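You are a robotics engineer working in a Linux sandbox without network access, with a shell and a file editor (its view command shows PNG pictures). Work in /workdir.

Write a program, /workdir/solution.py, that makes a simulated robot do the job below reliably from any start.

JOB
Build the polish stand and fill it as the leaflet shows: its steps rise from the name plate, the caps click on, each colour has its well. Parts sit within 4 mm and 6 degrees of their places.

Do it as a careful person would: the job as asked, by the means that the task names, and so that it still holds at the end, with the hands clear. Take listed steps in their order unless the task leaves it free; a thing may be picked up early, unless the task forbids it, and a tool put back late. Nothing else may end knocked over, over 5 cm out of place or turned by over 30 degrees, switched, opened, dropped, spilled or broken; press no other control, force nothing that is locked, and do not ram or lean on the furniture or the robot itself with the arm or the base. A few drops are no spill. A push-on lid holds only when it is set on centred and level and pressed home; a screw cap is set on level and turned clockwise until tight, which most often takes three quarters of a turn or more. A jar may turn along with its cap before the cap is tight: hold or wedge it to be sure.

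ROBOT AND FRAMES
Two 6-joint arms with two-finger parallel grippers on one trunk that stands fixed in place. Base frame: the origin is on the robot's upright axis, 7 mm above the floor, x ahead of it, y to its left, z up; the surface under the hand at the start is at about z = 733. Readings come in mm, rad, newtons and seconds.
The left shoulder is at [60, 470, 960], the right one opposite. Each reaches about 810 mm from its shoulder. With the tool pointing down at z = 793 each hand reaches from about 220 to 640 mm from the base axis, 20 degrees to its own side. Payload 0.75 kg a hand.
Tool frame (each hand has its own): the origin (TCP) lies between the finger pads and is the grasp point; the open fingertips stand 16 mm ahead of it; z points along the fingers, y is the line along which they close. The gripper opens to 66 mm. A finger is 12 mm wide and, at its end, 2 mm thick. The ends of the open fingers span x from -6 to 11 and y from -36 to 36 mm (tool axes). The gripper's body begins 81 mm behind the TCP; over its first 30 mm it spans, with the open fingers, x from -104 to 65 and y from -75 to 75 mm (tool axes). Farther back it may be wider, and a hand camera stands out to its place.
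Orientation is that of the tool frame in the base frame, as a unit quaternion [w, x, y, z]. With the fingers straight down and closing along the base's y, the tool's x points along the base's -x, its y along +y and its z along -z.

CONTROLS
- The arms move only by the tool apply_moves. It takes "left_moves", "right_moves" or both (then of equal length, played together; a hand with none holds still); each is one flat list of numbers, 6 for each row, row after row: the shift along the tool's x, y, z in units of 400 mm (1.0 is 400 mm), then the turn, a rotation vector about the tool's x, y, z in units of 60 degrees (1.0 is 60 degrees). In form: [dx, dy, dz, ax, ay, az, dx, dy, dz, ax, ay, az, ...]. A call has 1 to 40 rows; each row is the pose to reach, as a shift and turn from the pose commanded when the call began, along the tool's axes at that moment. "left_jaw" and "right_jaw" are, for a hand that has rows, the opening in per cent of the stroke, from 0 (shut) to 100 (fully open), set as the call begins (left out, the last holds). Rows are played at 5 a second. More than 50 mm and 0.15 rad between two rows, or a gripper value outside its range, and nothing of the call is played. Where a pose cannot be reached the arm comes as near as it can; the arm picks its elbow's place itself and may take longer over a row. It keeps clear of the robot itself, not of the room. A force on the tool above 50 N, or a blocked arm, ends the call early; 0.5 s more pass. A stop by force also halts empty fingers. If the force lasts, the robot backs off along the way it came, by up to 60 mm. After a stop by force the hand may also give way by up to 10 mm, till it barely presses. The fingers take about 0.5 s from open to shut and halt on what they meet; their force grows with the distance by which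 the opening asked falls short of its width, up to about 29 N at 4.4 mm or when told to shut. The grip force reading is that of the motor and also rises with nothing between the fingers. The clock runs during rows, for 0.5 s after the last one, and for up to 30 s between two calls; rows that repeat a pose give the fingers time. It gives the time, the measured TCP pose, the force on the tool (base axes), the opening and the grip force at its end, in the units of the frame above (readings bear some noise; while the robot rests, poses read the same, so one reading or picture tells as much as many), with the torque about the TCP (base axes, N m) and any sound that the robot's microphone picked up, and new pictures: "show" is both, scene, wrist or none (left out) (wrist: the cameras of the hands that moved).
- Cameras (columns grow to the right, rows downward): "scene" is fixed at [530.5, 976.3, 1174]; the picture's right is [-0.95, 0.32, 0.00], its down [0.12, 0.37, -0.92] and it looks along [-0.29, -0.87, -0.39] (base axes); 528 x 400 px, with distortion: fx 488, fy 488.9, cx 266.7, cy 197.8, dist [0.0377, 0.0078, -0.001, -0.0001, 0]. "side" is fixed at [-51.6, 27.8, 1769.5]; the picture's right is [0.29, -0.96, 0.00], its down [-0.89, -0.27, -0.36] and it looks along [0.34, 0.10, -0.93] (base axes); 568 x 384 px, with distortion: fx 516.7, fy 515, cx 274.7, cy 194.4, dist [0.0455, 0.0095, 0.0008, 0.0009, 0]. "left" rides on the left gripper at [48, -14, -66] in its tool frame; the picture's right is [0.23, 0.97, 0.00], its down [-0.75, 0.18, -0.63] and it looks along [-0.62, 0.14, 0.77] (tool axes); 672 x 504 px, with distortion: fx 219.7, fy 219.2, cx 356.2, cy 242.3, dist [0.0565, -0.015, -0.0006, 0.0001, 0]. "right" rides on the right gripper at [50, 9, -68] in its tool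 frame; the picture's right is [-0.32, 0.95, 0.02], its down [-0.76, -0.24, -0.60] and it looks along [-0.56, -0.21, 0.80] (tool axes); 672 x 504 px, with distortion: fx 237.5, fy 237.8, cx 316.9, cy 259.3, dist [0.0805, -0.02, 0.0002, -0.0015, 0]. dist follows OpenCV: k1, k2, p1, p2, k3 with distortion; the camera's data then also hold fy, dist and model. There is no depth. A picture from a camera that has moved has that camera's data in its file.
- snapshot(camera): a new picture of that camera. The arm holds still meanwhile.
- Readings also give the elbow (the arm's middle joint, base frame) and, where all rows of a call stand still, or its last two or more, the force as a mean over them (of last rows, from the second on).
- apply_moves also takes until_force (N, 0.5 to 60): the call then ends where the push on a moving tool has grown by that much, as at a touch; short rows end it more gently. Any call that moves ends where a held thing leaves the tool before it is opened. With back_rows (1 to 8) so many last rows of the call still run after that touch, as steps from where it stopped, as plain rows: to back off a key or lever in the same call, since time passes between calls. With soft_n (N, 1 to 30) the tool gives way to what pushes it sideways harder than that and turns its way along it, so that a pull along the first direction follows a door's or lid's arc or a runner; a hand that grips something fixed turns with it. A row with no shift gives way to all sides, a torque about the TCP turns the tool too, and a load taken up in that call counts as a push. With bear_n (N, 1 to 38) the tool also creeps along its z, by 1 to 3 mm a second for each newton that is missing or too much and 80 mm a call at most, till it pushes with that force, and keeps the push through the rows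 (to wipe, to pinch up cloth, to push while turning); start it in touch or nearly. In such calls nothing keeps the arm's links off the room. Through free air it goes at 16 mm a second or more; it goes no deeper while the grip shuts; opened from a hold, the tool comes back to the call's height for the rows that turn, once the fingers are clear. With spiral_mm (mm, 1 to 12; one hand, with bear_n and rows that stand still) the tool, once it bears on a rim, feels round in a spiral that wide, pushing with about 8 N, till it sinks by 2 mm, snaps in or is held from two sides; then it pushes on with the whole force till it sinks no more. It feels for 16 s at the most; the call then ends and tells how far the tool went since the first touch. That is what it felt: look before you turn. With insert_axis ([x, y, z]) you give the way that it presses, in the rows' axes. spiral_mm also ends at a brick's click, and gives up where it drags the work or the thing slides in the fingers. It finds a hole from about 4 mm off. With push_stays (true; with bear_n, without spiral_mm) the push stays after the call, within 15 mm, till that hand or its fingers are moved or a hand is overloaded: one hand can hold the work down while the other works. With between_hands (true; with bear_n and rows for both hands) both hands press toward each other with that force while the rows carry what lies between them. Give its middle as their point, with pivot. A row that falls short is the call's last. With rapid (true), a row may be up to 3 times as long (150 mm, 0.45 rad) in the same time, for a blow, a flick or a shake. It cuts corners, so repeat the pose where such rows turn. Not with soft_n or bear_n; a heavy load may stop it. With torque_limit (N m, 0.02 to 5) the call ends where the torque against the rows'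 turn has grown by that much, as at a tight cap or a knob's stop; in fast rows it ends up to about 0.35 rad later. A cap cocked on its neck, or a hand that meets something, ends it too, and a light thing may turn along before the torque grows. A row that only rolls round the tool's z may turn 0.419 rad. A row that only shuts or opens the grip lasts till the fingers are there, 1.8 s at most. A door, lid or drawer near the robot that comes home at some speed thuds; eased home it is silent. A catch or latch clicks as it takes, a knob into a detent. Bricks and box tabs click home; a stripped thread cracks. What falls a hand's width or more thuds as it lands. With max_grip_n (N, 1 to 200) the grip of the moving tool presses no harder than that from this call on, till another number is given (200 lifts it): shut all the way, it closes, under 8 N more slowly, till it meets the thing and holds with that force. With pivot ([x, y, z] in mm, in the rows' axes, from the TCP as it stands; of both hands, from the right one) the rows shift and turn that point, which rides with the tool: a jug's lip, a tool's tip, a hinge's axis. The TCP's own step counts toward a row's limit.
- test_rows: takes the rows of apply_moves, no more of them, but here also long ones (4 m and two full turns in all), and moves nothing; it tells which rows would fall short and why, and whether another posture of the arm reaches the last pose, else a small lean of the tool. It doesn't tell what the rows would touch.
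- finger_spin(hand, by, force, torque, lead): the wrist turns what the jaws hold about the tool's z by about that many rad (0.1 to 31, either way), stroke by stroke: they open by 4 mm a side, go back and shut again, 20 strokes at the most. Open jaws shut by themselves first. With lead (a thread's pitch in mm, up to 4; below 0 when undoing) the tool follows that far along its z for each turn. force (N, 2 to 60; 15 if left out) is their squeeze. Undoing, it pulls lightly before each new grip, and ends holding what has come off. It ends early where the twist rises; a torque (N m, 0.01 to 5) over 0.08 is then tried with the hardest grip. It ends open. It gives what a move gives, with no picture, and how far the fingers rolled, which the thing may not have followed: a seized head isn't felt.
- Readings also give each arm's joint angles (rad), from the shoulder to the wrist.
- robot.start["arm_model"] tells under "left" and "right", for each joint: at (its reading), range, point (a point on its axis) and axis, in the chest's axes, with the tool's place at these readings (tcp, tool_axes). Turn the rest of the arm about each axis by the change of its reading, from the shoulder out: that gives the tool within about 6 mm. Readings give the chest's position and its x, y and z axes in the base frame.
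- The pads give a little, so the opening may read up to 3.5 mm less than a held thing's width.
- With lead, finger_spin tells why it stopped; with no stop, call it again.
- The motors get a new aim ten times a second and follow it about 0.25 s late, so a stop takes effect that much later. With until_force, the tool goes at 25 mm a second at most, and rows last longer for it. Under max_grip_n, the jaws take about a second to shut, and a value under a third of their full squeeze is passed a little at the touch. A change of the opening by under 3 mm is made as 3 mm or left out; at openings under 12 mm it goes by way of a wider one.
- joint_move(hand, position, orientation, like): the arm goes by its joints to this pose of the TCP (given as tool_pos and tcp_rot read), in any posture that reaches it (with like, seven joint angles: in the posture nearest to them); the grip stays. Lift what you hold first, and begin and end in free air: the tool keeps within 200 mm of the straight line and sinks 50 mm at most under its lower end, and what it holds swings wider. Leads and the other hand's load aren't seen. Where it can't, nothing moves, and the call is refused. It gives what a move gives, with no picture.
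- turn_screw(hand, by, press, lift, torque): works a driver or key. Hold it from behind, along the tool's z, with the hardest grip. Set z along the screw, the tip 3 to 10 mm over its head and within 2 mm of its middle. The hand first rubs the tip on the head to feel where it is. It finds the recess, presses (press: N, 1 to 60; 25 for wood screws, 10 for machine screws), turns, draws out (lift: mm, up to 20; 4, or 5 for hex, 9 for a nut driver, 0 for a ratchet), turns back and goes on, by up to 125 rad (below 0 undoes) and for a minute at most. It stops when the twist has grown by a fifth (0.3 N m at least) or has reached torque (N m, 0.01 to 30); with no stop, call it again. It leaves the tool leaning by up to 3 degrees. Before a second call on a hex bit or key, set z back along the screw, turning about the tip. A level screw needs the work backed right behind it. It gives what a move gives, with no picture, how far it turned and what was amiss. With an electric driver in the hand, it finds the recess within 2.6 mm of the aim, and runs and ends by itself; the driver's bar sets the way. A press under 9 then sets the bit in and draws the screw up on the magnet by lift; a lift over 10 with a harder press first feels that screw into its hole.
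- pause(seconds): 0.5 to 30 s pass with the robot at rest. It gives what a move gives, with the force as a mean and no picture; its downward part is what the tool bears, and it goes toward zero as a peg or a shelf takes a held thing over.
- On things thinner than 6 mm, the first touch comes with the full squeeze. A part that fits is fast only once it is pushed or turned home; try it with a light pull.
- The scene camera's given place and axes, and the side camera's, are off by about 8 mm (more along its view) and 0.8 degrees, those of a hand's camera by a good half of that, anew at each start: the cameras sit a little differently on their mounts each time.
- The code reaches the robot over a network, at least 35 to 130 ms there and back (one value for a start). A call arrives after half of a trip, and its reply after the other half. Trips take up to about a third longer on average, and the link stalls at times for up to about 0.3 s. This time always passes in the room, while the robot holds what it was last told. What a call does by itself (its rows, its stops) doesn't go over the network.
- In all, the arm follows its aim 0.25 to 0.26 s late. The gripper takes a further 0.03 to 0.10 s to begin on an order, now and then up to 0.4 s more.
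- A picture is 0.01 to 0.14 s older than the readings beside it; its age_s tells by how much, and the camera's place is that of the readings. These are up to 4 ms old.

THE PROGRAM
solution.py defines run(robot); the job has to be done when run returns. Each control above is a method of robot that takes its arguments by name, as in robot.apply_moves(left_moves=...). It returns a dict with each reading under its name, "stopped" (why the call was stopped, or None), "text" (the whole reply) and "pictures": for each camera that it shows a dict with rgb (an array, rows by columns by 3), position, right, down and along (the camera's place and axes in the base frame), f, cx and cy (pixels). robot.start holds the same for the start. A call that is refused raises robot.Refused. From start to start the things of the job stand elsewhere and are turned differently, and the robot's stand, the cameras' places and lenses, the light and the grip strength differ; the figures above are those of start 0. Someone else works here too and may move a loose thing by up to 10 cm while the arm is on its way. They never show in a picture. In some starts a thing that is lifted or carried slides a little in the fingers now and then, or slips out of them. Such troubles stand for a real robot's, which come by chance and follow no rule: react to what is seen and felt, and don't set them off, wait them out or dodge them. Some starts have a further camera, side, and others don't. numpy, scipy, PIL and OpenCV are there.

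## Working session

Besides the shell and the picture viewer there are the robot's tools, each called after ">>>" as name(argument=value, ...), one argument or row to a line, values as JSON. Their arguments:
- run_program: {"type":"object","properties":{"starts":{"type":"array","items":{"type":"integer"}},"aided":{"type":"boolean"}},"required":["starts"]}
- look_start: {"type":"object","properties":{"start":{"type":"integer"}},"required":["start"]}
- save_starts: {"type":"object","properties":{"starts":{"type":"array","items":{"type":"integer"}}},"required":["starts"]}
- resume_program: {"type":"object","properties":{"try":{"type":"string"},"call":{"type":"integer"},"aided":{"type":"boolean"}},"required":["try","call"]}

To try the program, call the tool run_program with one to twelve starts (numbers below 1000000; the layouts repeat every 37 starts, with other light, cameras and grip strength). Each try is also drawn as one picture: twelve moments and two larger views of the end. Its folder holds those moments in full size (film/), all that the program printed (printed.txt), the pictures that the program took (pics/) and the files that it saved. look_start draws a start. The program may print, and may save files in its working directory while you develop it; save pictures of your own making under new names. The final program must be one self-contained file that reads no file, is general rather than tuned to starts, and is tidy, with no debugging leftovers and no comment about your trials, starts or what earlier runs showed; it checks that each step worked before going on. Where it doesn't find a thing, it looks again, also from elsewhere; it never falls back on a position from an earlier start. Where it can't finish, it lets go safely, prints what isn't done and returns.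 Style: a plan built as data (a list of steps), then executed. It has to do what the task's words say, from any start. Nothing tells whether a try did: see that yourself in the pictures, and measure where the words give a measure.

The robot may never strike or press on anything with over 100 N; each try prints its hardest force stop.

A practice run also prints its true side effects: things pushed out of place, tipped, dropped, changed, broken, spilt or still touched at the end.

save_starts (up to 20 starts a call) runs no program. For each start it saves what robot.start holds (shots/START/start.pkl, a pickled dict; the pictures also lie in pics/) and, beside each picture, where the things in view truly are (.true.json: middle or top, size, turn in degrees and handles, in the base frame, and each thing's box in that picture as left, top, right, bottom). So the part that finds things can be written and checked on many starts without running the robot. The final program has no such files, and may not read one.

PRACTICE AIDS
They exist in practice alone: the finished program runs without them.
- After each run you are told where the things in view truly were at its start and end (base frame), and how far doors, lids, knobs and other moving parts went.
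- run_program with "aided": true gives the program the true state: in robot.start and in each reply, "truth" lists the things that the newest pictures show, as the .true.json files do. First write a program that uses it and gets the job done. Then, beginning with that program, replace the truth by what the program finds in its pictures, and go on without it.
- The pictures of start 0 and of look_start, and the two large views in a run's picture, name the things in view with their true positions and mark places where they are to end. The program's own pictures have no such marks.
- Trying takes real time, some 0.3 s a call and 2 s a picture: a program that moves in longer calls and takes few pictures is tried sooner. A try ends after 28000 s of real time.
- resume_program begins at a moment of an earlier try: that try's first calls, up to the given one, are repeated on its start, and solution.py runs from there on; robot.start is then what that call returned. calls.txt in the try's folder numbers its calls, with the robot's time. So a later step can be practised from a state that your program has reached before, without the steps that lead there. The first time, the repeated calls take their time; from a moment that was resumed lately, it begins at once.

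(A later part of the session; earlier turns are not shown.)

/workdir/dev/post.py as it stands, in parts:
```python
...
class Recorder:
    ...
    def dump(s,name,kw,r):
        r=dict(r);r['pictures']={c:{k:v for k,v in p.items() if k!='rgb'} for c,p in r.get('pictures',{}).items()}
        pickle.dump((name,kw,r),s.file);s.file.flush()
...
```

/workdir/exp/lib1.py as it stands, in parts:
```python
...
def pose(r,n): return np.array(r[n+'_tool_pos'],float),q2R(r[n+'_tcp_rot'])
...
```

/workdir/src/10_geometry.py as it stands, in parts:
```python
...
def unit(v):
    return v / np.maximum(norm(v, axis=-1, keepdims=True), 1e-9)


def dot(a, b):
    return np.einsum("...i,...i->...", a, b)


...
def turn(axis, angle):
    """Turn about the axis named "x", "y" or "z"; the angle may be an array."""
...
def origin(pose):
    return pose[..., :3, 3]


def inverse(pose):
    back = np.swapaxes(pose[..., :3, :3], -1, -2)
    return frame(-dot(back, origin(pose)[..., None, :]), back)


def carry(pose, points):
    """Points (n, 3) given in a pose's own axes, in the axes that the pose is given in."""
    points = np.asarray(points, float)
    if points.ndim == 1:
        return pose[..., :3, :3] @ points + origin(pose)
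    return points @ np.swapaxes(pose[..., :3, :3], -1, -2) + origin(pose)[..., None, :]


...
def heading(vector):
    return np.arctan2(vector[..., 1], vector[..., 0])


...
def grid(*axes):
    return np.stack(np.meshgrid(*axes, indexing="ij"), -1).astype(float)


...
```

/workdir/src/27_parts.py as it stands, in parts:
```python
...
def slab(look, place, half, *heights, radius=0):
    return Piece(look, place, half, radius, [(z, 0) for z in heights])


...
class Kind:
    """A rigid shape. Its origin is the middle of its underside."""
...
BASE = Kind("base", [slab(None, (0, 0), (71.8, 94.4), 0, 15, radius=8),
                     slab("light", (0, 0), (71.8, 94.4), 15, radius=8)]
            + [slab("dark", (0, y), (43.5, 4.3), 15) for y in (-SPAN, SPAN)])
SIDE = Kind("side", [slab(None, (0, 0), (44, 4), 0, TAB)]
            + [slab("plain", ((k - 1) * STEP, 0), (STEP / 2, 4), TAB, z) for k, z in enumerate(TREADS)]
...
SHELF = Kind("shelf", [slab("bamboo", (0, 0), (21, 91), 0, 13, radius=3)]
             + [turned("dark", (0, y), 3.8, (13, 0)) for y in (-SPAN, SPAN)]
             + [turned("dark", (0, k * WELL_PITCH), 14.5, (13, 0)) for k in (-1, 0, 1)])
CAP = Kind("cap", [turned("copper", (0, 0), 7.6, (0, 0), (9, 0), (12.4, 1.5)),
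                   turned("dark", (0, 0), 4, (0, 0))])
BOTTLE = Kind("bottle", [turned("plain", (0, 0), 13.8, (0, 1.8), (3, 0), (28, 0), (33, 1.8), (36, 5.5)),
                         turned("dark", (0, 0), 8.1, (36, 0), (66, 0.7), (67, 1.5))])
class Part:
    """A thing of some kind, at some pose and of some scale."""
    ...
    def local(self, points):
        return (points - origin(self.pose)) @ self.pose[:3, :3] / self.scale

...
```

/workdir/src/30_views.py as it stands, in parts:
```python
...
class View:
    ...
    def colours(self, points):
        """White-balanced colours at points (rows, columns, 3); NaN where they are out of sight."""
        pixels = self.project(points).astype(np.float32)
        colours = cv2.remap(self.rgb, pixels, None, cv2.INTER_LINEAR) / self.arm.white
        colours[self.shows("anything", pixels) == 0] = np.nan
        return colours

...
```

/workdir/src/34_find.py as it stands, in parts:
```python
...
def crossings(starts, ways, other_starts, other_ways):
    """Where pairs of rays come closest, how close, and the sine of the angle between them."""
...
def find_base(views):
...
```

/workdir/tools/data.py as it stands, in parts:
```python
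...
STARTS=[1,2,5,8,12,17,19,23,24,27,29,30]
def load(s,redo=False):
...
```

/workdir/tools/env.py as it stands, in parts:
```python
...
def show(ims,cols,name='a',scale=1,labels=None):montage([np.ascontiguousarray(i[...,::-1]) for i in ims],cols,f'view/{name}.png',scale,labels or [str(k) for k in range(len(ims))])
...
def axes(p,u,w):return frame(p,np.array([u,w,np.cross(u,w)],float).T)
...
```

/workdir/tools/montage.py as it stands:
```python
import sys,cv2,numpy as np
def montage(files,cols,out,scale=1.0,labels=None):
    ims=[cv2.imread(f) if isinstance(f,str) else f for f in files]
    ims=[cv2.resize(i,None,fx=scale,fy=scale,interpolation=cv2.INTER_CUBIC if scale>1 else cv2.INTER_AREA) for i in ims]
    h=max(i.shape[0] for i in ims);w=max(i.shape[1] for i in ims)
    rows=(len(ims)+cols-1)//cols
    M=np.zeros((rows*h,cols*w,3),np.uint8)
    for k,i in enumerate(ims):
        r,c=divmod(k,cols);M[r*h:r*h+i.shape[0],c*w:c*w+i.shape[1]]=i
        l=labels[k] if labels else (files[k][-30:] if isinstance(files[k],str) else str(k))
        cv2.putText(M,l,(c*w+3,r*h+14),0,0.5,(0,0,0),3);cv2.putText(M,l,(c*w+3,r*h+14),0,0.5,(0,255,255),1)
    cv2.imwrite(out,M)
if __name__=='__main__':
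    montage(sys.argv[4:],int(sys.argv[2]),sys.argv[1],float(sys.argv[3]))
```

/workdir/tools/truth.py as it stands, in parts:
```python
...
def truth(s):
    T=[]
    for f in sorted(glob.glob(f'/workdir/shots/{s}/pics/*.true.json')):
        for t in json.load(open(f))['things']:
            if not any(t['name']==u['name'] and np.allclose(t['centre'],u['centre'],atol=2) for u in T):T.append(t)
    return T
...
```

```bash
cd /workdir && cat src/34_find.py src/40_arm.py exp/e_survey.py
```

```text
# ---------------------------------------------------------------- finding parts

FREE = (8, 8, 8, 0.2, 0.2, 0.2)
MAP_PITCH = 4
MAP = grid(np.arange(150, 800, MAP_PITCH), np.arange(-640, 800, MAP_PITCH), [0])[:, :, 0]


def vote(views, look, points):
    """From -1 to 1: how well the views agree that points have a look. Near views count more."""
    total, weight = 0, 0.1
    for view in views:
        shown = view.shows(look, view.project(points))
        shown = shown * np.minimum(300 / norm(points - view.eye, axis=-1), 1) ** 2
        total, weight = total + shown, weight + abs(shown)
    return total / weight


def brightness(views, points):
    """Log brightness at a grid of points, each view taken against its own mean."""
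    total, weight = 0, 0.1
    for view in views:
        level = np.log(view.colours(points).sum(2) + 30)
        level -= np.log(view.rgb[::8, ::8].sum(2) + 30).mean()
        steep = np.isfinite(level) * unit(view.eye - points)[..., 2] ** 4
        total, weight = total + np.nan_to_num(level) * steep, weight + steep
    return total / weight


def pattern_places(picture, pieces, count):
    """The level poses on the MAP at which pieces stand out best from their surroundings."""
    patch = grid(*[np.arange(-34, 35) * MAP_PITCH] * 2, [0])[:, :, 0]
    yaws = np.radians(np.arange(-90, 90, 5))
    scores = []
    for yaw in yaws:
        kernel = 0
        for piece in pieces:
            gap = piece.distance(patch @ turn("z", yaw)[:3, :3] + Z * piece.middle[2])
            inside, around = gap <= 0, (gap > 0) & (gap < 12)
            kernel += (inside / inside.sum() - around / around.sum()) * (-1 if piece.look == "dark" else 1)
        scores.append(cv2.filter2D(picture.astype(np.float32), -1, kernel))
    best, which = np.max(scores, 0), np.argmax(scores, 0)
    peaks = sorted(zip(*np.nonzero(best == maximum_filter(best, 15))), key=lambda cell: -best[cell])
    return [(best[cell], frame(MAP[cell]) @ turn("z", yaws[which[cell]])) for cell in peaks[:count]]


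def crossings(starts, ways, other_starts, other_ways):
    """Where pairs of rays come closest, how close, and the sine of the angle between them."""
    normal = np.cross(ways, other_ways)
    square = np.maximum(dot(normal, normal), 1e-9)
    span = other_starts - starts
    first = starts + ways * (dot(np.cross(span, other_ways), normal) / square)[..., None]
    second = other_starts + other_ways * (dot(np.cross(span, ways), normal) / square)[..., None]
    return (first + second) / 2, norm(first - second, axis=-1), np.sqrt(square)


def blob_rays(view, look):
    depth = cv2.distanceTransform(view.mask(look), cv2.DIST_L2, 3)
    core = (depth > 1.2) & (depth > 0.7 * cv2.dilate(depth, np.ones((13, 13))))
    _, _, sizes, centres = cv2.connectedComponentsWithStats(core.astype(np.uint8))
    rays = view.rays(centres[np.argsort(-sizes[:, cv2.CC_STAT_AREA])])[1:]
    return rays[rays[:, 2] < -0.15][:60]


def spots(views, look, low, high):
    """Middles of small things of a look between two heights, the best attested first."""
    rays = [blob_rays(view, look) for view in views]
    points = [np.zeros((0, 3))]
    for k, view in enumerate(views):
        for other, other_rays in zip(views[:k], rays):
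            point, miss, sine = crossings(view.eye, rays[k][:, None], other.eye, other_rays[None])
            inside = ((point > MAP[0, 0] + Z * low) & (point < MAP[-1, -1] + Z * high)).all(-1)
            points.append(point[inside & (miss < 3) & (sine > 0.15)])
    points = np.concatenate(points)
    points = points[vote(views, look, points) > 0]
    tree = cKDTree(points)
    left, found = np.ones(len(points), bool), []
    for k in np.argsort(-tree.query_ball_point(points, 3, return_length=True)):
        if left[k]:
            found.append(points[tree.query_ball_point(points[k], 4)].mean(0))
            left[tree.query_ball_point(found[-1], 11)] = False
    return found


def best_fit(guesses, views, others, play=FREE, reach=7):
    """Fit every guess roughly, and then the best of them closely."""
    near = nearest_views(views, guesses[0].middle, 10)
    best = max((fit(guess, near[:6], play, (reach,), others=others) for guess in guesses),
               key=lambda part: part.support)
    return fit(best, near, play, (reach / 2, 2), others=others)


def apart(point, others, gap=3):
    return all(other.distance(point) > gap for other in others)


def find_base(views):
    places = []
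    for height in range(740, 790, 10):
        picture = brightness(views, MAP + Z * height)
        places += [(score, raised(pose, height - BASE.height))
                   for score, pose in pattern_places(picture, BASE.pieces[1:], 2)]
    for _, pose in sorted(places, key=lambda place: -place[0]):
        base = fit(Part(BASE, pose), nearest_views(views, origin(pose), 16), FREE, (12, 6, 3, 2), growth=0.03)
        if base.backing[1:].min() > 0.4:
            return base
    return None


def find_shelves(views, mat, known):
    picture = np.maximum(vote(views, "bamboo", MAP + Z * (mat.middle[2] + 10)), -0.6)
    found = []
    for score, pose in pattern_places(picture, SHELF.pieces[:1], 8):
        guess = Part(SHELF, raised(pose, mat.middle[2] + 2), mat.scale)
        if score > 0.4 and apart(guess.middle, known + found):
            shelf = best_fit([guess], views, known, reach=12)
            if shelf.support > 0.5 and apart(shelf.middle, known + found):
                found.append(shelf)
    return found


def find_sides(views, mat, known):
    floor = mat.lowest
    pegs = [peg for peg in spots(views, "copper", floor, floor + 135) if apart(peg, known)]
    low_peg, high_peg = (SIDE.pieces[k].middle * mat.scale for k in (-3, -1))
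    own = frame((low_peg + high_peg) / 2, upright_axes(high_peg - low_peg))
    found = []
    for first in pegs:
        for second in pegs:
            middle = (first + second) / 2
            if (abs(norm(second - first) - norm(high_peg - low_peg)) > 7 or not apart(middle, found)
                    or vote(views, "copper", middle) < -0.5):
                continue
            poses = (frame(middle, upright_axes(second - first)) @ turn("x", np.arange(4) * np.pi / 2)
                     @ inverse(own))
            guesses = [Part(SIDE, pose, mat.scale) for pose in poses]
            guesses = [guess for guess in guesses if -8 < guess.lowest - floor < 32 and guess.up[2] > -0.3]
            if guesses:
                side = best_fit(guesses, views, known + found)
                if side.support > 0.35 and side.backing[-3:].min() > 0.3:
                    found.append(side)
    return found


def open_end(views, point, others):
    """The way in which a cap at this point shows its hole; down if it shows none."""
    ways = np.r_[[Z], turn("z", np.arange(12) * np.pi / 6)[:, :3, 0]]
    total, weight = 0, 0.1
    for view in nearest_views(views, point, 12):
        if not hidden(point[None], view.eye, others)[0]:
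            level = view.colours(point + ways[None] * CAP.height / 2)[0].sum(1)
            facing = np.isfinite(level) * np.maximum(ways @ unit(view.eye - point) - 0.4, 0)
            total, weight = total + facing * np.nan_to_num(level), weight + facing
    level = (total + 0.1 * 400) / weight
    print('   open end', point.round(), level.round())  #dev
    return ways[level.argmin()] if level.min() < 0.6 * np.median(level) else -Z


def find_caps(views, mat, known):
    floor = mat.lowest
    found = []
    for point in spots(views, "copper", floor, floor + 38):
        if apart(point, known + found):
            pose = swing(frame(point), -Z, open_end(views, point, known)) @ frame(-Z * CAP.height / 2)
            cap = best_fit([Part(CAP, pose, mat.scale)], views, known, (4, 4, 4, 0.02, 0.02, 0.3), 5)
            print('   ', desc(cap))  #dev
            if cap.support > 0.4 and vote(views, "copper", cap.point(CAP.corners * 0.7 + Z * 2)).mean() > 0:
                found.append(cap)
    return found


def find_bottles(views, mat, known):
    floor = mat.lowest
    leans = np.radians(np.r_[[(0, 0)], combinations(np.arange(0, 360, 20), [55, 72, 90])])
    turns = turn("z", leans[:, 0]) @ turn("y", leans[:, 1]) @ frame(-BOTTLE.pieces[1].middle * mat.scale)
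    found = []
    for point in spots(views, "dark", floor + 5, floor + 90):
        if not apart(point, known + found):
            continue
        guesses = [Part(BOTTLE, pose, mat.scale) for pose in frame(point) @ turns]
        guesses = [guess for guess in guesses if -9 < guess.lowest - floor < (32 if guess.up[2] > 0.9 else 22)]
        if not guesses:
            continue
        axis = np.outer([15, 25, 41, 47, 56, 62], Z)
        dark = vote(views, "dark", np.array([guess.point(axis) for guess in guesses])) @ [-1, -1, 1, 1, 1, 1] / 6
        guesses = [guesses[k] for k in np.argsort(-dark)[:8] if dark[k] > max(dark.max() - 0.3, 0.1)]
        if guesses:
            bottle = best_fit(guesses, views, known + found)
            print('   ', point.round(), dark.max().round(2), len(guesses), desc(bottle))  #dev
            if bottle.support > 0.45 and bottle.backing[1] > 0.5 and apart(bottle.middle, known + found):
                found.append(bottle)
    return found
# ---------------------------------------------------------------- moving an arm

STROKE = 66.0
ROW_SHIFT, ROW_TURN, MOST_ROWS = 45.0, 0.135, 40
SAG = np.radians([0, 1.3, 0.3, 0, 0, 0])
FRICTION = np.radians([0.1, 0.8, 0.2, 0.05, 0.05, 0.1])


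class Arm:
    """One arm. Poses given to it are true ones; `aim` holds the joint angles last commanded."""

    def __init__(self, robot, name):
        self.robot, self.name = robot, name
        self.linkage = Linkage(robot.start["arm_model"][name], np.array(robot.start["chest position"]))
        self.outward = np.sign(self.linkage.shoulder[1])
        self.errors = np.zeros(len(ERROR_SIZE))
        self.aim, self.white = None, np.ones(3, np.float32)
        self.note(robot.start)
        self.bracket = inverse(self.read) @ self.view.read

    def note(self, reply):
        quaternion = np.roll(reply[self.name + "_tcp_rot"], -1)
        self.read = frame(reply[self.name + "_tool_pos"], Rotation.from_quat(quaternion).as_matrix())
        self.angles = np.array(reply[self.name + "_joint angles"])[MOVING] * self.linkage.signs
        self.opening = reply[self.name + "_opening"]
        self.force = np.array(reply[self.name + "_force"])
        self.text = reply["text"]
        if self.name in reply.get("pictures", {}):
            self.view = View(self, reply["pictures"][self.name])

    def true_angles(self, angles):
        return angles + self.errors[:6] + self.errors[6:12] * (angles - MID_POSTURE)

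    def motor_angles(self, pose):
        angles = self.linkage.angles(pose)
        return MID_POSTURE + (angles - self.errors[:6] - MID_POSTURE) / (1 + self.errors[6:12])

    def correction(self, angles):
        return self.linkage.tool(self.true_angles(angles)) @ inverse(self.linkage.tool(angles))

    @property
    def tool(self):
        return self.correction(self.angles) @ self.read

    @property
    def mount(self):
        """The camera's pose in the tool's axes."""
        return self.bracket @ nudge(np.eye(4), self.errors[12:])

    def lead(self, angles, way):
        """How far the aim has to be ahead of joints that move this way (-1 to 1 for each)."""
        reach = norm((origin(self.linkage.links(angles)[3]) - self.linkage.shoulder)[..., :2], axis=-1)
        load = np.ones(np.shape(angles))
        load[..., 1] = reach / 520
        return FRICTION * (0.4 + 0.6 * load) * way - SAG * load

    def hold(self):
        """Command the arm to where it is; after a stop that is the only way to know its aim."""
        aim = self.linkage.angles(self.read) + self.lead(self.angles, 0)
        pose = self.linkage.tool(aim)
        like = np.zeros(7)
        like[MOVING] = self.angles * self.linkage.signs
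        self.note(self.robot.joint_move(
            hand=self.name, position=origin(pose).tolist(), like=like.tolist(),
            orientation=np.roll(Rotation.from_matrix(pose[:3, :3]).as_quat(), 1).tolist()))
        self.aim = aim

    def send(self, aims, opening=None, look=False, **options):
        """Play joint aims, one row each unless they lie too far apart for that."""
        aims = [self.aim] + list(np.clip(aims, self.linkage.low, self.linkage.high))
        k = 1
        while k < len(aims):
            step = between(*self.linkage.tool(np.array(aims[k - 1:k + 1])))
            if norm(step[:3]) > 49 or norm(step[3:]) > 0.147:
                aims.insert(k, (aims[k - 1] + aims[k]) / 2)
            else:
                k += 1
        if opening is not None:
            options[self.name + "_jaw"] = float(np.clip(100 * opening / STROKE, 0, 100))
        for k in range(1, len(aims), MOST_ROWS):
            part = np.array(aims[k:k + MOST_ROWS])
            steps = between(np.eye(4), inverse(self.linkage.tool(self.aim)) @ self.linkage.tool(part))
            options[self.name + "_moves"] = (steps / np.repeat([400, np.pi / 3], 3)).ravel().tolist()
            if look and k + MOST_ROWS >= len(aims):
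                options["show"] = "wrist"
            reply = self.robot.apply_moves(**options)
            self.aim = part[-1]
            self.note(reply)
            if reply["stopped"]:
                self.hold()
                raise Trouble(f"the {self.name} arm was stopped: {reply['stopped']}")

    def follow(self, poses, pace=ROW_SHIFT, rest=0, **options):
        """Move along closely spaced poses, at most `pace` mm in a row, easing out at the end."""
        steps = between(poses[:-1], poses[1:])
        cost = np.r_[0, np.cumsum(np.maximum(norm(steps[:, :3], axis=1) / pace,
                                             norm(steps[:, 3:], axis=1) / ROW_TURN) + 1e-9)]
        ease = min(0.3, cost[-1] / 3)
        marks = np.r_[np.linspace(0, cost[-1] - ease, int(cost[-1] - ease) + 2), cost[-1]]
        path = np.array([np.interp(marks, cost, joint) for joint in self.motor_angles(poses).T]).T
        aims = path[1:] + self.lead(path[1:], np.tanh(np.diff(path, axis=0) / 0.002))
        self.send(np.r_[aims, np.repeat(aims[-1:], rest, 0)], **options)

    def line(self, pose, **options):
        self.follow(straight(self.tool, pose), **options)

    def sweep(self, first, second, count=25):
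        """Poses along a straight line, turned as the joints would turn them."""
        share = np.linspace(0, 1, count)[:, None]
        a, b = self.linkage.angles(np.array([first, second]))
        return frame(origin(first) + share * (origin(second) - origin(first)),
                     self.linkage.tool(a + share * (b - a))[:, :3, :3])

    def shift(self, step, rows=1, **options):
        """Move by a small step, taking up the slack of joints that have to turn round for it."""
        now = self.linkage.angles(self.read)
        change = self.linkage.angles(nudge(self.read, step)) - now
        taut = now + self.lead(now, 0.8 * np.sign(change))
        slack = np.maximum((taut - self.aim) * np.sign(change), 0) * np.tanh(change / 0.002)
        self.send(np.linspace(self.aim + slack, self.aim + slack + change, rows + 1)[1:], **options)

    def stay(self, rows=1, **options):
        self.send([self.aim] * rows, **options)

    def look(self):
        self.stay(look=True)
        return self.view
SURVEY=[(370, 470, 940, 90, 45, 0), (480, 390, 950, -80, -10, 155), (460, 540, 940, -20, 40, 150), (260, 200, 970, -90, 25, -100), (420, 150, 960, -130, 40, -115), (270, -80, 950, -95, 10, -90), (360, 140, 940, -105, -25, -45), (220, 380, 950, 50, 40, 130), (240, 420, 990, 10, 40, 100), (470, -20, 1010, -50, 40, 130), (470, -50, 930, -10, 45, -180), (480, 170, 960, 15, 35, -145), (480, 320, 950, 20, 25, -150), (480, 400, 1010, -45, 20, 110), (470, 460, 950, 75, -35, -175), (360, 620, 1010, 25, 40, 95), (440, 620, 940, 25, -25, 65), (260, 620, 1010, 120, 5, 135)]
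def go(a,P,**k):a.follow(a.sweep(a.tool,P),**k)
def run(robot):
    A=[Arm(robot,n) for n in('left','right')]
    park=lambda a:pointing([330,470*a.outward,1060])
    for a in A:a.hold();a.line(raised(a.tool,1060-a.tool[2,3]));go(a,park(a))
    for a in A:
        o=a.outward
        for x,y,z,yaw,t,s in SURVEY:go(a,pointing((x,y*o,z),yaw*o,t,s*o),look=True,rest=1)
        go(a,park(a))
```

```bash
cd /workdir && cat tools/env.py tools/data.py tools/build.py dev/pre.py dev/post.py tools/cal010.py tools/truth.py py
```

```text
"""from env import * : all of src in one namespace + replay helpers"""
import os;os.environ['OMP_NUM_THREADS']=os.environ['OPENBLAS_NUM_THREADS']='1'
import glob,pickle,sys,time,json,copy
os.chdir('/workdir')
for _f in sorted(glob.glob('src/*.py')):exec(compile(open(_f).read(),_f,'exec'))
from montage import montage
from truth import truth
cv2.setNumThreads(1)
np.set_printoptions(precision=2,suppress=True,linewidth=200)
class Pic(dict):
    def __missing__(s,k):
        if k=='rgb':return cv2.imread(s['file'])[...,::-1]
        raise KeyError(k)
def calls(run):
    d=run if os.path.isdir(run) else 'runs/'+run;f=open(d+'/calls.pkl','rb');C=[]
    while 1:
        try:C.append(pickle.load(f))
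        except Exception:break
    files={c:sorted(glob.glob(f'{d}/pics/*_{c}.png'),key=lambda x:int(os.path.basename(x).split('_')[0])) for c in('left','right','scene','side')}
    for _,_,r in C:
        for c in r['pictures']:r['pictures'][c]=Pic(r['pictures'][c],file=files[c].pop(0) if files[c] else None)
    return C
class Fake:
    Refused=KeyError
    def __init__(s,C):s.start=C[0][2]
def views_of(run,upto=None):
    C=calls(run)[:upto];R=Fake(C);A=[Arm(R,n) for n in('left','right')];V=[]
    for i,(_,kw,r) in enumerate(C):
        for a in A:
            if i and a.name in r['pictures']:a.note(r);a.view.call=i;a.view.reply=r;V.append(a.view)
    return A,V,C
def save(im,name='a'):cv2.imwrite(f'view/{name}.png',im[...,::-1])
def show(ims,cols,name='a',scale=1,labels=None):montage([np.ascontiguousarray(i[...,::-1]) for i in ims],cols,f'view/{name}.png',scale,labels or [str(k) for k in range(len(ims))])
def plane_view(v,pose,u,w,res):
    """picture of the plane z=0 of pose; columns along x from u[0], rows along y from w[0]"""
    g=grid(np.arange(w[0],w[1],res*np.sign(w[1]-w[0])),np.arange(u[0],u[1],res*np.sign(u[1]-u[0])));P=np.concatenate([g[...,::-1],g[...,:1]*0],-1)
    uv=v.project(P@pose[:3,:3].T+origin(pose)).astype(np.float32)
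    return cv2.remap(v.rgb,uv,None,cv2.INTER_CUBIC)
def ruled(v,pose,u,w,res,step=10,gamma=1):
    im=(255*(plane_view(v,pose,u,w,res)/255.)**gamma).astype(np.uint8);o=im.copy()
    for k,r in enumerate((u,w)):
        for t in np.arange(np.ceil(min(r)/step)*step,max(r),step):
            p=int(round(abs(t-r[0])/res));cv2.line(o,(p,0)[::1-2*k],(p,3000)[::1-2*k],(0,255,255) if t else (255,0,0))
    im=cv2.addWeighted(im,.75,o,.25,0)
    for k,r in enumerate((u,w)):
        for t in np.arange(np.ceil(min(r)/step)*step,max(r),step):
            p=int(round(abs(t-r[0])/res))
            if step/res>34 or round(t/step)%2==0:cv2.putText(im,'%g'%t,(p-10,im.shape[0]-4) if k==0 else (2,p+4),0,.38,(0,0,255) if im.mean()>130 else (255,255,0))
    return im
def axes(p,u,w):return frame(p,np.array([u,w,np.cross(u,w)],float).T)
def overlay(v,parts,centre=None,radius=None,size=300,others=()):
    """crop round a point with the outlines drawn"""
    parts=parts if isinstance(parts,(list,tuple)) else [parts]
    if centre is False:c=np.array([336,252]);r=336
    else:
        centre=parts[0].middle if centre is None else np.array(centre,float);radius=radius or parts[0].kind.extent*1.15+4
        c=v.project(centre);r=np.clip(radius*v.focal[0]/max(20,(centre-v.eye)@v.pose[:3,2]),8,336)
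    k=size/2/r;M=np.array([[-k,0,size/2+k*c[0]],[0,-k,size/2+k*c[1]]]);im=cv2.warpAffine(v.rgb,M,(size,size),flags=cv2.INTER_CUBIC)
    for n,p in enumerate(parts):
        for q in v.project(p.point(outline(p,v,others)[0]))@M[:,:2].T+M[:,2]:cv2.circle(im,(q*8).astype(int),8,[(0,255,0),(255,0,0),(0,120,255)][n%3 if len(parts)<4 else 0],-1,cv2.LINE_AA,3)
    return im
def desc(p):
    return f'{p.kind.name} {p.middle.round(1)} yaw {np.degrees(heading(p.pose[:3,0])):.1f} tilt {np.degrees(angle_between(p.up,Z)):.1f} s {p.scale:.3f} sup {p.support:.2f} n {p.seen} {getattr(p,"backing","")}'
from env import *
STARTS=[1,2,5,8,12,17,19,23,24,27,29,30]
def load(s,redo=False):
    run=s if isinstance(s,str) else f'011_start{s}';A,V,C=views_of(run);V=V[:36];f=f'runs/{run}/cal.pkl'
    if redo or not os.path.exists(f):
        t=time.time();K=Calibration(A)
        for v in V:K.add(v)
        print(s,K.solve([.08,.04,.02,.01,.005,.003,.002,.002,.002]),len(K.pairs),'%.1fs'%(time.time()-t),np.std([v.extra for v in V],0)*[1,1,1,57,57,57],[int(v.focal[0]) for v in V[::18]])
        pickle.dump(([a.errors for a in A],[v.extra for v in V],K.pairs,K.spots,len(K.views)),open(f,'wb'))
    E,Xs=pickle.load(open(f,'rb'))[:2]
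    for a,e in zip(A,E):a.errors=e
    for v,x in zip(V,Xs):v.extra=x;v.locate()
    for a in A:a.white=white_of([v for v in V if v.arm is a])
    return A,V,C
def mosaic(V,z,res=2,x=(800,170),y=(800,-520)):
    g=grid(np.arange(*x,-res),np.arange(*y,-res),[z])[:,:,0];S=[]
    for v in V:
        uv=v.project(g).astype(np.float32);im=cv2.remap(v.rgb,uv,None,1).astype(np.float32);d=unit(v.eye-g)
        im[(cv2.remap(v.clear(4),uv,None,0)==0)|(d[...,2]<.55)]=1e3;S.append(im)
    S=np.sort(S,0);n=(S<999).sum(0,keepdims=True);return (np.take_along_axis(S,n//2,0)[0]%1000).astype(np.uint8)
if __name__=='__main__':
    ims=[]
    for s in STARTS:
        A,V,C=load(s);z=min(t['foot_top_z'][0] for t in truth(s) if 'side' in t['name']);ims.append(mosaic(V,z+8))
    show(ims,3,labels=[str(s) for s in STARTS])
import sys,glob,re,os
os.chdir('/workdir')
def source(final=False):
    parts=[open(f).read().strip('\n') for f in sorted(glob.glob('src/*.py'))]
    text='\n\n\n'.join(parts)+'\n'
    if final:text=''.join(l for l in text.splitlines(True) if not l.rstrip().endswith('#dev'))
    return text
if __name__=='__main__':
    if sys.argv[1:]==['final']:text=source(True)
    else:text=open('dev/pre.py').read()+source()+''.join('\n\n'+open(f).read() for f in sys.argv[1:])+'\n\n'+open('dev/post.py').read()
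    compile(text,'solution.py','exec');open('solution.py','w').write(text);print(len(text.splitlines()),'lines')
import os
os.environ['OMP_NUM_THREADS']=os.environ['OPENBLAS_NUM_THREADS']='1'
import pickle,sys,time,traceback
cv2.setNumThreads(1)
np.set_printoptions(precision=2,suppress=True,linewidth=200)
class Recorder:
    def __init__(s,robot):
        s.robot=robot;s.start=robot.start;s.Refused=robot.Refused;s.file=open('calls.pkl','wb');s.n=0;s.dump('start',{},robot.start)
    def dump(s,name,kw,r):
        r=dict(r);r['pictures']={c:{k:v for k,v in p.items() if k!='rgb'} for c,p in r.get('pictures',{}).items()}
        pickle.dump((name,kw,r),s.file);s.file.flush()
    def __getattr__(s,name):
        if name.startswith('__'):raise AttributeError(name)
        def call(**kw):
            try:r=getattr(s.robot,name)(**kw)
            except s.Refused as e:print('REFUSED',name,e);raise
            s.n+=1;s.dump(name,kw,r);s.last=r;return r
        return call
_run=run
def run(robot):
    out=sys.stdout;sys.stdout=open('out.txt','w',buffering=1)
    try:_run(Recorder(robot))
    except Exception:traceback.print_exc(file=sys.stdout);print('CRASH',traceback.format_exc()[-300:],file=out)
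    finally:
        import resource
        print('cpu %.0f mem %d'%(time.process_time(),resource.getrusage(0).ru_maxrss/1024));sys.stdout=out
from env import *
def load(run='010_start0',upto=None):
    A,V,C=views_of(run);f=f'runs/{run}/cal.pkl'
    if not os.path.exists(f):
        for a in A:a.mask=cv2.erode((np.percentile([v.rgb.max(2) for v in V if v.arm is a and v.opening>60],80,axis=0)>110).astype(np.uint8),np.ones((13,13)))
        View.feature_mask=lambda v:v.arm.mask
        K=Calibration(A)
        for v in V:
            if v.opening>60 and v.call<(upto or 1e9):K.add(v)
        print(K.solve([.08,.04,.02,.01,.005,.003,.002,.002,.002,.002]),len(K.pairs))
        pickle.dump(([a.errors for a in A],[v.extra for v in V]),open(f,'wb'))
    E,Xs=pickle.load(open(f,'rb'))
    for a,e in zip(A,E):a.errors=e
    for v,x in zip(V,Xs):v.extra=x;v.locate()
    for a in A:a.white=white_of([v for v in V if v.arm is a])
    return A,V,C
if __name__=='__main__':
    A,V,C=load(upto=103)
    for a in A:print(np.degrees(a.errors[:12]),a.errors[12:15],np.degrees(a.errors[15:]),origin(a.mount))
    print(np.std([v.extra for v in V],0)*[1,1,1,57,57,57])
    G=[v for v in V if v.call>103 and v.arm is A[1]]
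    show([v.rgb[::-1,::-1] for v in G],4,scale=.7,labels=[str(v.call) for v in G])
import json,glob,numpy as np
def truth(s):
    T=[]
    for f in sorted(glob.glob(f'/workdir/shots/{s}/pics/*.true.json')):
        for t in json.load(open(f))['things']:
            if not any(t['name']==u['name'] and np.allclose(t['centre'],u['centre'],atol=2) for u in T):T.append(t)
    return T
if __name__=='__main__':
  for s in range(37):
    T=truth(s);d=lambda t,y:int(np.hypot(t['centre'][0]-60,t['centre'][1]-y))
    S=[t for t in T if 'side' in t['name']];c=np.mean([t['centre'] for t in S],0);b={'centre':c+[5,-160,0]}
    g=lambda k:[t for t in T if k in t['name']]
    print(s,'base~',d(b,470),d(b,-470),'|side',[d(t,470) for t in S],'|shelf',[(d(t,470),d(t,-470)) for t in g('shelf')],'|up',max(min(d(t,470),d(t,-470)) for t in g('bottle') if t['tilt']<20),'|ly',[(min(d(t,470),d(t,-470)),t['tilt']) for t in g('bottle') if t['tilt']>=20],'|cap',[(d(t,470),t['tilt']) for t in g('cap')])
#!/bin/sh
cd /workdir; [ -z "$KEEP" ] && rm -f view/a.png; PYTHONPATH=/workdir/tools:$PYTHONPATH exec python "$@"
```

View /workdir/start0/pics/000_right.png

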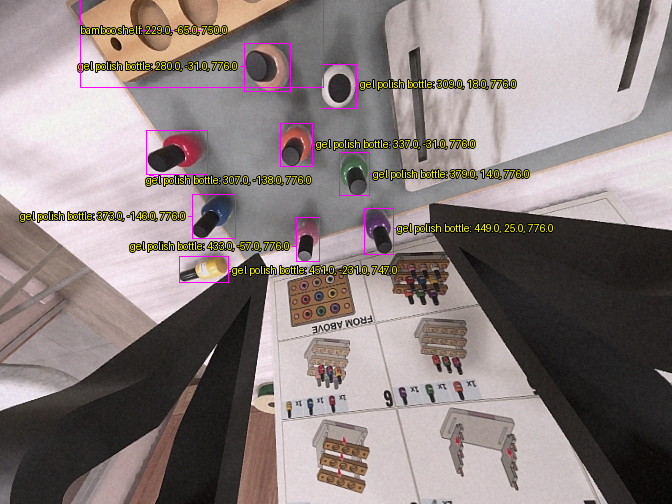

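```bash
cd /workdir && ./py - <<'E'
from env import *
for t in truth(0):print(t)
print(open('shots/0/pics/000_right.true.json').read()[:1500])
E
```

```text
{'name': 'stepped side', 'centre': [349.0, 341.0, 797.0], 'size': [8.0, 132.0, 108.0], 'yaw': 90.0, 'tilt': 0, 'foot_top_z': [743.0, 851.0], 'box': [345, -64, 372, 87]}
{'name': 'stepped side', 'centre': [350.0, 295.0, 797.0], 'size': [8.0, 132.0, 108.0], 'yaw': 90.0, 'tilt': 0, 'foot_top_z': [743.0, 851.0], 'box': [299, -64, 320, 79]}
{'name': 'bamboo shelf', 'centre': [217.0, 368.0, 750.0], 'size': [182.0, 42.0, 13.0], 'yaw': -88.0, 'tilt': 0, 'foot_top_z': [743.0, 756.0]}
{'name': 'gel polish bottle', 'centre': [309.0, 18.0, 776.0], 'size': [28.0, 28.0, 67.0], 'yaw': 141.0, 'tilt': 0, 'foot_top_z': [743.0, 810.0]}
{'name': 'gel polish bottle', 'centre': [280.0, -31.0, 776.0], 'size': [28.0, 28.0, 67.0], 'yaw': 91.0, 'tilt': 0, 'foot_top_z': [743.0, 810.0]}
{'name': 'gel polish bottle', 'centre': [433.0, -57.0, 776.0], 'size': [28.0, 28.0, 67.0], 'yaw': -52.0, 'tilt': 0, 'foot_top_z': [743.0, 810.0], 'box': [-29, 12, 15, 53]}
{'name': 'bamboo shelf', 'centre': [232.0, 142.0, 750.0], 'size': [182.0, 42.0, 13.0], 'yaw': 93.0, 'tilt': 0, 'foot_top_z': [743.0, 756.0]}
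{'name': 'gel polish bottle', 'centre': [451.0, -231.0, 747.0], 'size': [28.0, 28.0, 67.0], 'yaw': -178.0, 'tilt': 90, 'foot_top_z': [728.0, 766.0]}
{'name': 'gel polish bottle', 'centre': [373.0, -146.0, 776.0], 'size': [28.0, 28.0, 67.0], 'yaw': 99.0, 'tilt': 0, 'foot_top_z': [743.0, 810.0]}
{'name': 'gel polish bottle', 'centre': [307.0, -138.0, 776.0], 'size': [28.0, 28.0, 67.0], 'yaw': 28.0, 'tilt': 0, 'foot_top_z': [743.0, 810.0]}
{'name': 'bamboo shelf', 'centre': [229.0, -65.0, 750.0], 'size': [182.0, 42.0, 13.0], 'yaw': 89.0, 'tilt': 0, 'foot_top_z': [743.0, 756.0]}
{'name': 'gel polish bottle', 'centre': [449.0, 25.0, 776.0], 'size': [28.0, 28.0, 67.0], 'yaw': 80.0, 'tilt': 0, 'foot_top_z': [743.0, 810.0], 'box': [18, 44, 96, 78]}
{'name': 'gel polish bottle', 'centre': [379.0, 14.0, 776.0], 'size': [28.0, 28.0, 67.0], 'yaw': -2.0, 'tilt': 0, 'foot_top_z': [743.0, 810.0], 'box': [-18, -51, 58, 10]}
{'name': 'gel polish bottle', 'centre': [337.0, -31.0, 776.0], 'size': [28.0, 28.0, 67.0], 'yaw': 145.0, 'tilt': 0, 'foot_top_z': [743.0, 810.0]}
{'name': 'peg cap', 'centre': [417.0, 541.0, 740.0], 'size': [15.0, 15.0, 12.0], 'yaw': -80.0, 'tilt': 0, 'foot_top_z': [733.0, 746.0], 'box': [475, 104, 489, 116]}
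{'name': 'peg cap', 'centre': [470.0, 418.0, 740.0], 'size': [15.0, 15.0, 12.0], 'yaw': -35.0, 'tilt': 0, 'foot_top_z': [733.0, 746.0], 'box': [385, 129, 396, 142]}
{"time_s": 0.0, "things": [{"name": "stepped side", "centre": [349.0, 341.0, 797.0], "size": [8.0, 132.0, 108.0], "yaw": 90.0, "tilt": 0, "foot_top_z": [743.0, 851.0]}, {"name": "stepped side", "centre": [350.0, 295.0, 797.0], "size": [8.0, 132.0, 108.0], "yaw": 90.0, "tilt": 0, "foot_top_z": [743.0, 851.0]}, {"name": "bamboo shelf", "centre": [217.0, 368.0, 750.0], "size": [182.0, 42.0, 13.0], "yaw": -88.0, "tilt": 0, "foot_top_z": [743.0, 756.0]}, {"name": "gel polish bottle", "centre": [309.0, 18.0, 776.0], "size": [28.0, 28.0, 67.0], "yaw": 141.0, "tilt": 0, "foot_top_z": [743.0, 810.0], "box": [321, 64, 356, 108]}, {"name": "gel polish bottle", "centre": [280.0, -31.0, 776.0], "size": [28.0, 28.0, 67.0], "yaw": 91.0, "tilt": 0, "foot_top_z": [743.0, 810.0], "box": [244, 43, 290, 91]}, {"name": "gel polish bottle", "centre": [433.0, -57.0, 776.0], "size": [28.0, 28.0, 67.0], "yaw": -52.0, "tilt": 0, "foot_top_z": [743.0, 810.0], "box": [296, 217, 319, 261]}, {"name": "bamboo shelf", "centre": [232.0, 142.0, 750.0], "size": [182.0, 42.0, 13.0], "yaw": 93.0, "tilt": 0, "foot_top_z": [743.0, 756.0]}, {"name": "gel polish bottle", "centre": [451.0, -231.0, 747.0], "size": [28.0, 28.0, 67.0], "yaw": -178.0, "tilt": 90, "foot_top_z": [728.0, 766.0], "box": [179, 256, 228, 282]}, {"name": "gel polish bottle", "centre": [373.0, -146.0, 776.0], "size": [28.0, 28.0, 67.0], "yaw": 99.0, "tilt": 0, "foot_top_z": [743.0, 810.0], "box": [192, 194, 235, 238]}, {"name": "gel polish bottl
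```

```bash
cd /workdir && python - <<'E'
p='src/27_parts.py';s=open(p).read()
s=s.replace('''SIDE = Kind("side",''','''MAT = Kind("mat", [slab(None, (-28.5, 0), (131.5, 325), -10, 0)])
RACK = Kind("rack", [slab(None, (0, 160), (52, 35), 0, 12)])
SIDE = Kind("side",''')
open(p,'w').write(s)
E
cat > tools/t_find.py <<'E'
from data import *
import io,contextlib
which=sys.argv[1].split(',');SS=[int(x) for x in sys.argv[2:]] or STARTS
for s in SS:
    A,V,C=load(s);f=f'runs/011_start{s}/found.pkl'
    F=pickle.load(open(f,'rb')) if os.path.exists(f) else {}
    K={k.name:k for k in(BASE,SIDE,SHELF,CAP,BOTTLE)}
    def get(n):
        out=[]
        for d in F.get(n,[]):p=Part(K[n],None);p.__dict__.update(d,kind=K[n]);out.append(p)
        return out
    def put(n,P):F[n]=[dict(p.__dict__,kind=None) for p in P];pickle.dump(F,open(f,'wb'))
    if 'base' not in F or 'base' in which:
        b=find_base(V)
        if b.pose[0,0]<0:b.pose=b.pose@turn('z',np.pi)
        put('base',[b])
    base=get('base')[0];mat=Part(MAT,base.pose,base.scale);rack=Part(RACK,base.pose,base.scale)
    known=[base,rack]
    for n,fn in(('shelf',find_shelves),('bottle',find_bottles),('side',find_sides),('cap',find_caps)):
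        if n in which:
            t=time.time();o=io.StringIO()
            with contextlib.redirect_stdout(o if len(SS)>2 else sys.stdout):P=fn(V,mat,known)
            put(n,P);T=[x for x in truth(s) if n in x['name']]
            print(s,n,len(P),'of',len(T),'%.1fs'%(time.time()-t),'sup',np.array([p.support for p in P]),'err',np.array([min([norm(p.middle-x['centre']) for p in P]+[999]) for x in T]).round(1))
        known=known+get(n)
E
./py tools/t_find.py shelf,bottle
```

```text
1 shelf 3 of 3 0.5s sup [0.87 0.84 0.8 ] err [3.2 3.  2.7]
1 bottle 9 of 9 4.4s sup [0.84 0.8  0.82 0.92 0.82 0.81 0.83 0.84 0.87] err [2.6 3.4 3.4 3.1 3.4 3.3 3.3 3.7 3.1]
2 shelf 3 of 3 0.6s sup [0.88 0.85 0.8 ] err [4.9 3.9 3.6]
2 bottle 9 of 9 2.4s sup [0.73 0.83 0.79 0.84 0.7  0.78 0.74 0.67 0.73] err [6.2 4.5 4.7 4.3 5.  4.5 5.  5.9 4.9]
5 shelf 3 of 3 0.5s sup [0.79 0.82 0.77] err [2.5 1.2 1.6]
5 bottle 9 of 9 4.1s sup [0.79 0.72 0.78 0.68 0.76 0.71 0.82 0.7  0.65] err [2.8 2.  2.4 2.  1.8 2.5 2.  1.8 2.3]
8 shelf 3 of 3 0.5s sup [0.84 0.81 0.83] err [2.7 3.1 4.2]
8 bottle 9 of 9 2.8s sup [0.78 0.83 0.81 0.74 0.77 0.76 0.78 0.78 0.76] err [4.2 3.4 3.7 3.9 4.  3.5 3.9 3.  4.2]
12 shelf 3 of 3 0.6s sup [0.86 0.78 0.88] err [4.5 6.3 7.4]
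12 bottle 9 of 9 4.2s sup [0.83 0.86 0.79 0.86 0.81 0.8  0.87 0.77 0.8 ] err [8.2 8.1 7.9 8.7 9.1 8.7 9.3 9.2 8. ]
17 shelf 3 of 3 0.5s sup [0.89 0.86 0.84] err [6.  3.7 2.4]
17 bottle 9 of 9 4.0s sup [0.78 0.79 0.78 0.76 0.83 0.8  0.85 0.74 0.77] err [5.1 5.7 5.6 3.3 4.2 2.9 4.2 4.6 4.6]
19 shelf 3 of 3 0.5s sup [0.89 0.83 0.85] err [3.4 4.2 5.3]
19 bottle 9 of 9 3.6s sup [0.77 0.81 0.85 0.87 0.78 0.73 0.89 0.8  0.88] err [5.7 6.  5.  5.9 7.3 5.8 7.  7.1 6.3]
23 shelf 3 of 3 0.5s sup [0.77 0.83 0.79] err [6.4 3.5 4. ]
23 bottle 9 of 9 5.7s sup [0.74 0.77 0.72 0.72 0.75 0.72 0.81 0.81 0.78] err [5.4 5.  6.5 5.9 5.2 5.7 5.8 3.8 6.4]
24 shelf 3 of 3 0.7s sup [0.87 0.82 0.82] err [5.9 4.8 3. ]
24 bottle 9 of 9 3.0s sup [0.84 0.82 0.81 0.75 0.76 0.74 0.78 0.7  0.79] err [3.5 3.  5.6 3.1 3.6 3.9 3.8 3.5 3.4]
27 shelf 3 of 3 0.5s sup [0.88 0.81 0.84] err [3.1 4.4 5.4]
27 bottle 9 of 9 3.1s sup [0.77 0.71 0.79 0.81 0.78 0.8  0.76 0.8  0.68] err [6.3 7.4 5.3 7.9 6.5 7.4 6.8 6.9 5.8]
29 shelf 3 of 3 0.5s sup [0.85 0.89 0.86] err [5.8 3.6 2.7]
29 bottle 9 of 9 3.4s sup [0.88 0.88 0.82 0.8  0.83 0.79 0.78 0.86 0.85] err [3.3 3.1 3.3 3.5 2.1 4.7 4.9 2.9 2.7]
30 shelf 3 of 3 0.5s sup [0.82 0.77 0.77] err [6.5 3.4 4.3]
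30 bottle 9 of 9 5.1s sup [0.77 0.71 0.74 0.8  0.72 0.72 0.73 0.68 0.75] err [5.7 5.2 6.  4.8 4.4 5.6 5.6 4.5 6.3]
```

```bash
cd /workdir && ./py tools/t_find.py side,cap; cat >> tools/data.py <<'E'
E
python - <<'E'
p='/workdir/tools/data.py';s=open(p).read()
s=s.replace("def mosaic(","""def found(s):
    F=pickle.load(open(f'runs/011_start{s}/found.pkl','rb'));K={k.name:k for k in(BASE,SIDE,SHELF,CAP,BOTTLE)};out={}
    for n in F:
        out[n]=[]
        for d in F[n]:p=Part(K[n],None);p.__dict__.update(d,kind=K[n]);out[n].append(p)
    return out
def mosaic(""",1)
open(p,'w').write(s)
E
./py - <<'E'
from data import *
for s in STARTS:
    F=found(s);a=[];b=[]
    for n in('shelf','bottle'):
        for x in truth(s):
            if n in x['name']:
                p=min(F[n],key=lambda p:norm(p.middle-x['centre']));a.append(p.middle);b.append(x['centre'])
    a,b=np.array(a),np.array(b);R,_=Rotation.align_vectors(b-b.mean(0),a-a.mean(0));r=R.apply(a-a.mean(0))-(b-b.mean(0))
    print(s,(a-b).mean(0),np.degrees(R.as_rotvec()),'scale %.4f'%(norm(a-a.mean(0))/norm(b-b.mean(0))),r.std(0),'base up',np.degrees(F['base'][0].up[:2]))
E
```

```text
1 side 2 of 2 1.8s sup [0.65 0.7 ] err [3.7 3.4]
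1 cap 9 of 2 1.6s sup [0.73 0.72 0.65 0.67 0.75 0.45 0.72 0.78 0.73] err [3.8 3.5]
2 side 3 of 2 1.7s sup [0.66 0.72 0.71] err [4.7 4.8]
2 cap 9 of 2 1.5s sup [0.76 0.84 0.89 0.68 0.82 0.52 0.45 0.67 0.41] err [4.9 6. ]
5 side 4 of 2 20.7s sup [0.61 0.61 0.61 0.63] err [2.1 2.1]
5 cap 7 of 2 2.3s sup [0.48 0.76 0.7  0.63 0.65 0.63 0.44] err [1.8 2.1]
8 side 2 of 2 22.8s sup [0.66 0.7 ] err [2.6 3. ]
1 [ 2.54  1.29 -1.29] [-0.08  0.05 -0.04] scale 1.0022 [0.29 0.46 0.26] base up [0.45 0.01]
2 [-1.33  2.44  3.8 ] [-0.01  0.37 -0.17] scale 0.9974 [0.26 0.63 0.36] base up [-0.13 -0.11]
5 [ 0.88 -1.13 -1.41] [ 0.05 -0.22  0.01] scale 1.0017 [0.27 0.4  0.22] base up [0.24 0.02]
8 [ 3.54 -0.55  0.22] [-0.06  0.28 -0.07] scale 1.0028 [0.33 0.61 0.37] base up [0.21 0.  ]
12 [-6.19 -3.13  3.69] [-0.11  0.48  0.42] scale 1.0006 [0.37 0.39 0.29] base up [-0.07 -0.23]
17 [ 1.91 -3.56 -0.2 ] [-0.16  0.07  0.55] scale 1.0016 [0.34 0.55 0.3 ] base up [ 0.34 -0.24]
19 [3.4  4.31 1.2 ] [ 0.04  0.41 -0.38] scale 1.0010 [0.23 0.29 0.23] base up [0.16 0.08]
23 [-0.95 -4.43  1.33] [0.07 0.1  0.63] scale 0.9982 [0.25 0.53 0.21] base up [ 0.09 -0.02]
24 [-3.38  1.84 -0.17] [-0.02  0.24 -0.27] scale 1.0016 [0.33 0.42 0.27] base up [ 0.27 -0.06]
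27 [2.31 4.74 2.95] [ 0.17  0.17 -0.35] scale 0.9964 [0.43 0.72 0.26] base up [0.23 0.22]
29 [-2.47  2.03 -0.33] [ 0.08 -0.08 -0.44] scale 0.9966 [0.55 0.69 0.18] base up [0.56 0.17]
30 [-2.1  -4.39  1.24] [-0.01  0.13  0.49] scale 0.9982 [0.34 0.38 0.11] base up [ 0.18 -0.  ]Traceback (most recent call last):
  File "/workdir/tools/t_find.py", line 22, in <module>
    with contextlib.redirect_stdout(o if len(SS)>2 else sys.stdout):P=fn(V,mat,known)
                                                                      ~~^^^^^^^^^^^^^
  File "src/34_find.py", line 163, in find_caps
    pose = swing(frame(point), -Z, open_end(views, point, known)) @ frame(-Z * CAP.height / 2)
                                   ~~~~~~~~^^^^^^^^^^^^^^^^^^^^^
  File "src/34_find.py", line 154, in open_end
    print('   open end', point.round(), level.round())  #dev
                                        ^^^^^^^^^^^
AttributeError: 'float' object has no attribute 'round'
```

```bash
cd /workdir && ./py - <<'E'
from data import *
ims=[]
for s in STARTS:
    A,V,C=load(s);F=found(s);base=F['base'][0];floor=Part(MAT,base.pose,base.scale).lowest
    _,_,pairs,sp,n=pickle.load(open(f'runs/011_start{s}/cal.pkl','rb'));assert n==36
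    poses=np.array([v.pose for v in V])[pairs];a,b=np.moveaxis(dot(poses[...,:3,:3],sp[...,None,:]),1,0)
    P,miss,sine=crossings(origin(poses[:,0]),a,origin(poses[:,1]),b)
    P=P[(miss<1)&(sine>.15)&(P[:,2]>floor+25)&(P[:,0]>400)&(P[:,0]<1000)&(abs(P[:,1])<800)]
    rng=np.random.default_rng(0);T=P[rng.integers(len(P),size=(500,3))];N=unit(np.cross(T[:,1]-T[:,0],T[:,2]-T[:,0]))
    d=abs(N@P.T-dot(N,T[:,0])[:,None])<2;k=(d.sum(1)*(abs(abs(N[:,2])-.5)<.3)).argmax();Q=P[d[k]]
    c=Q.mean(0);nn=np.linalg.svd(Q-c,full_matrices=False)[2][2];nn*=np.sign(nn[2])
    r=unit(np.cross(Z,nn));up=np.cross(nn,r);c=c+up*(floor-c[2])/up[2];pose=axes(c,r,up);L=carry(inverse(pose),Q)
    print(s,len(P),len(Q),c.round(),base.local(c).round(),'tilt %.1f yaw %.1f baseyaw %.1f'%(np.degrees(np.arccos(nn[2])),np.degrees(heading(-nn)),np.degrees(heading(base.pose[:3,0]))),L.min(0).round(),L.max(0).round(),'s %.3f'%base.scale)
    g=grid(np.arange(380,-40,-1),np.arange(-280,280,1));G=carry(pose,np.concatenate([g[...,::-1],g[...,:1]*0],-1).reshape(-1,3)).reshape(g.shape[:2]+(3,))
    tot=0;w=1e-30
    for v in V:
        col=v.colours(G);ww=np.isfinite(col[...,:1])*(np.maximum((v.eye-G)@nn,0)/norm(v.eye-G,axis=-1)**3*1e4)[...,None]**3;tot=tot+np.nan_to_num(col)*ww;w=w+ww
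    ims.append(np.clip(tot/w,0,255).astype(np.uint8))
show(ims,3)
E
```

```text
1 2370 1543 [672.  28. 739.] [ 153. -118.  -10.] tilt 59.9 yaw 7.4 baseyaw 6.9 [-212.   29.   -2.] [192. 306.   2.] s 1.003
2 2353 1453 [666. -48. 742.] [174.  15. -11.] tilt 60.4 yaw -15.0 baseyaw -5.2 [-215.   29.   -2.] [219. 264.   2.] s 1.024
5 2390 1917 [613. 265. 743.] [199.  18. -10.] tilt 59.9 yaw 13.9 baseyaw 2.8 [-193.   29.   -2.] [215. 303.   2.] s 0.971
8 3042 2002 [690.  43. 733.] [170.  48. -10.] tilt 60.2 yaw 9.8 baseyaw 6.4 [-214.   29.   -2.] [194. 295.   2.] s 1.020
12 1759 920 [679.  53. 752.] [181.  -5. -12.] tilt 60.1 yaw -10.6 baseyaw -5.6 [-254.   29.   -2.] [147. 284.   2.] s 1.001
17 3210 2514 [625.  65. 735.] [167. -45. -11.] tilt 59.9 yaw -1.0 baseyaw -4.6 [-235.   29.   -2.] [168. 301.   2.] s 0.998
19 2868 2261 [643. 160. 740.] [172.  -8. -10.] tilt 60.2 yaw 5.4 baseyaw 5.4 [-251.   29.   -2.] [147. 304.   2.] s 1.005
23 3209 2547 [620.  69. 740.] [166. -79. -10.] tilt 60.1 yaw -1.3 baseyaw -2.8 [-215.   30.   -2.] [194. 289.   2.] s 1.032
24 2732 2227 [608. -47. 747.] [145.  -2. -10.] tilt 60.1 yaw 0.4 baseyaw 0.5 [-480.   29.   -2.] [193. 254.   2.] s 1.040
27 2879 1569 [686. -19. 741.] [168.  17. -11.] tilt 60.2 yaw -11.3 baseyaw -5.3 [-189.   29.   -2.] [205. 232.   2.] s 1.003
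29 2798 2182 [636.  14. 745.] [176. -49. -11.] tilt 59.7 yaw -4.4 baseyaw -2.1 [-233.   29.   -2.] [171. 304.   2.] s 1.029
30 2928 2187 [648. -27. 741.] [ 184. -112.  -10.] tilt 60.1 yaw -5.1 baseyaw -4.6 [-234.   28.   -2.] [170. 267.   2.] s 1.012
```

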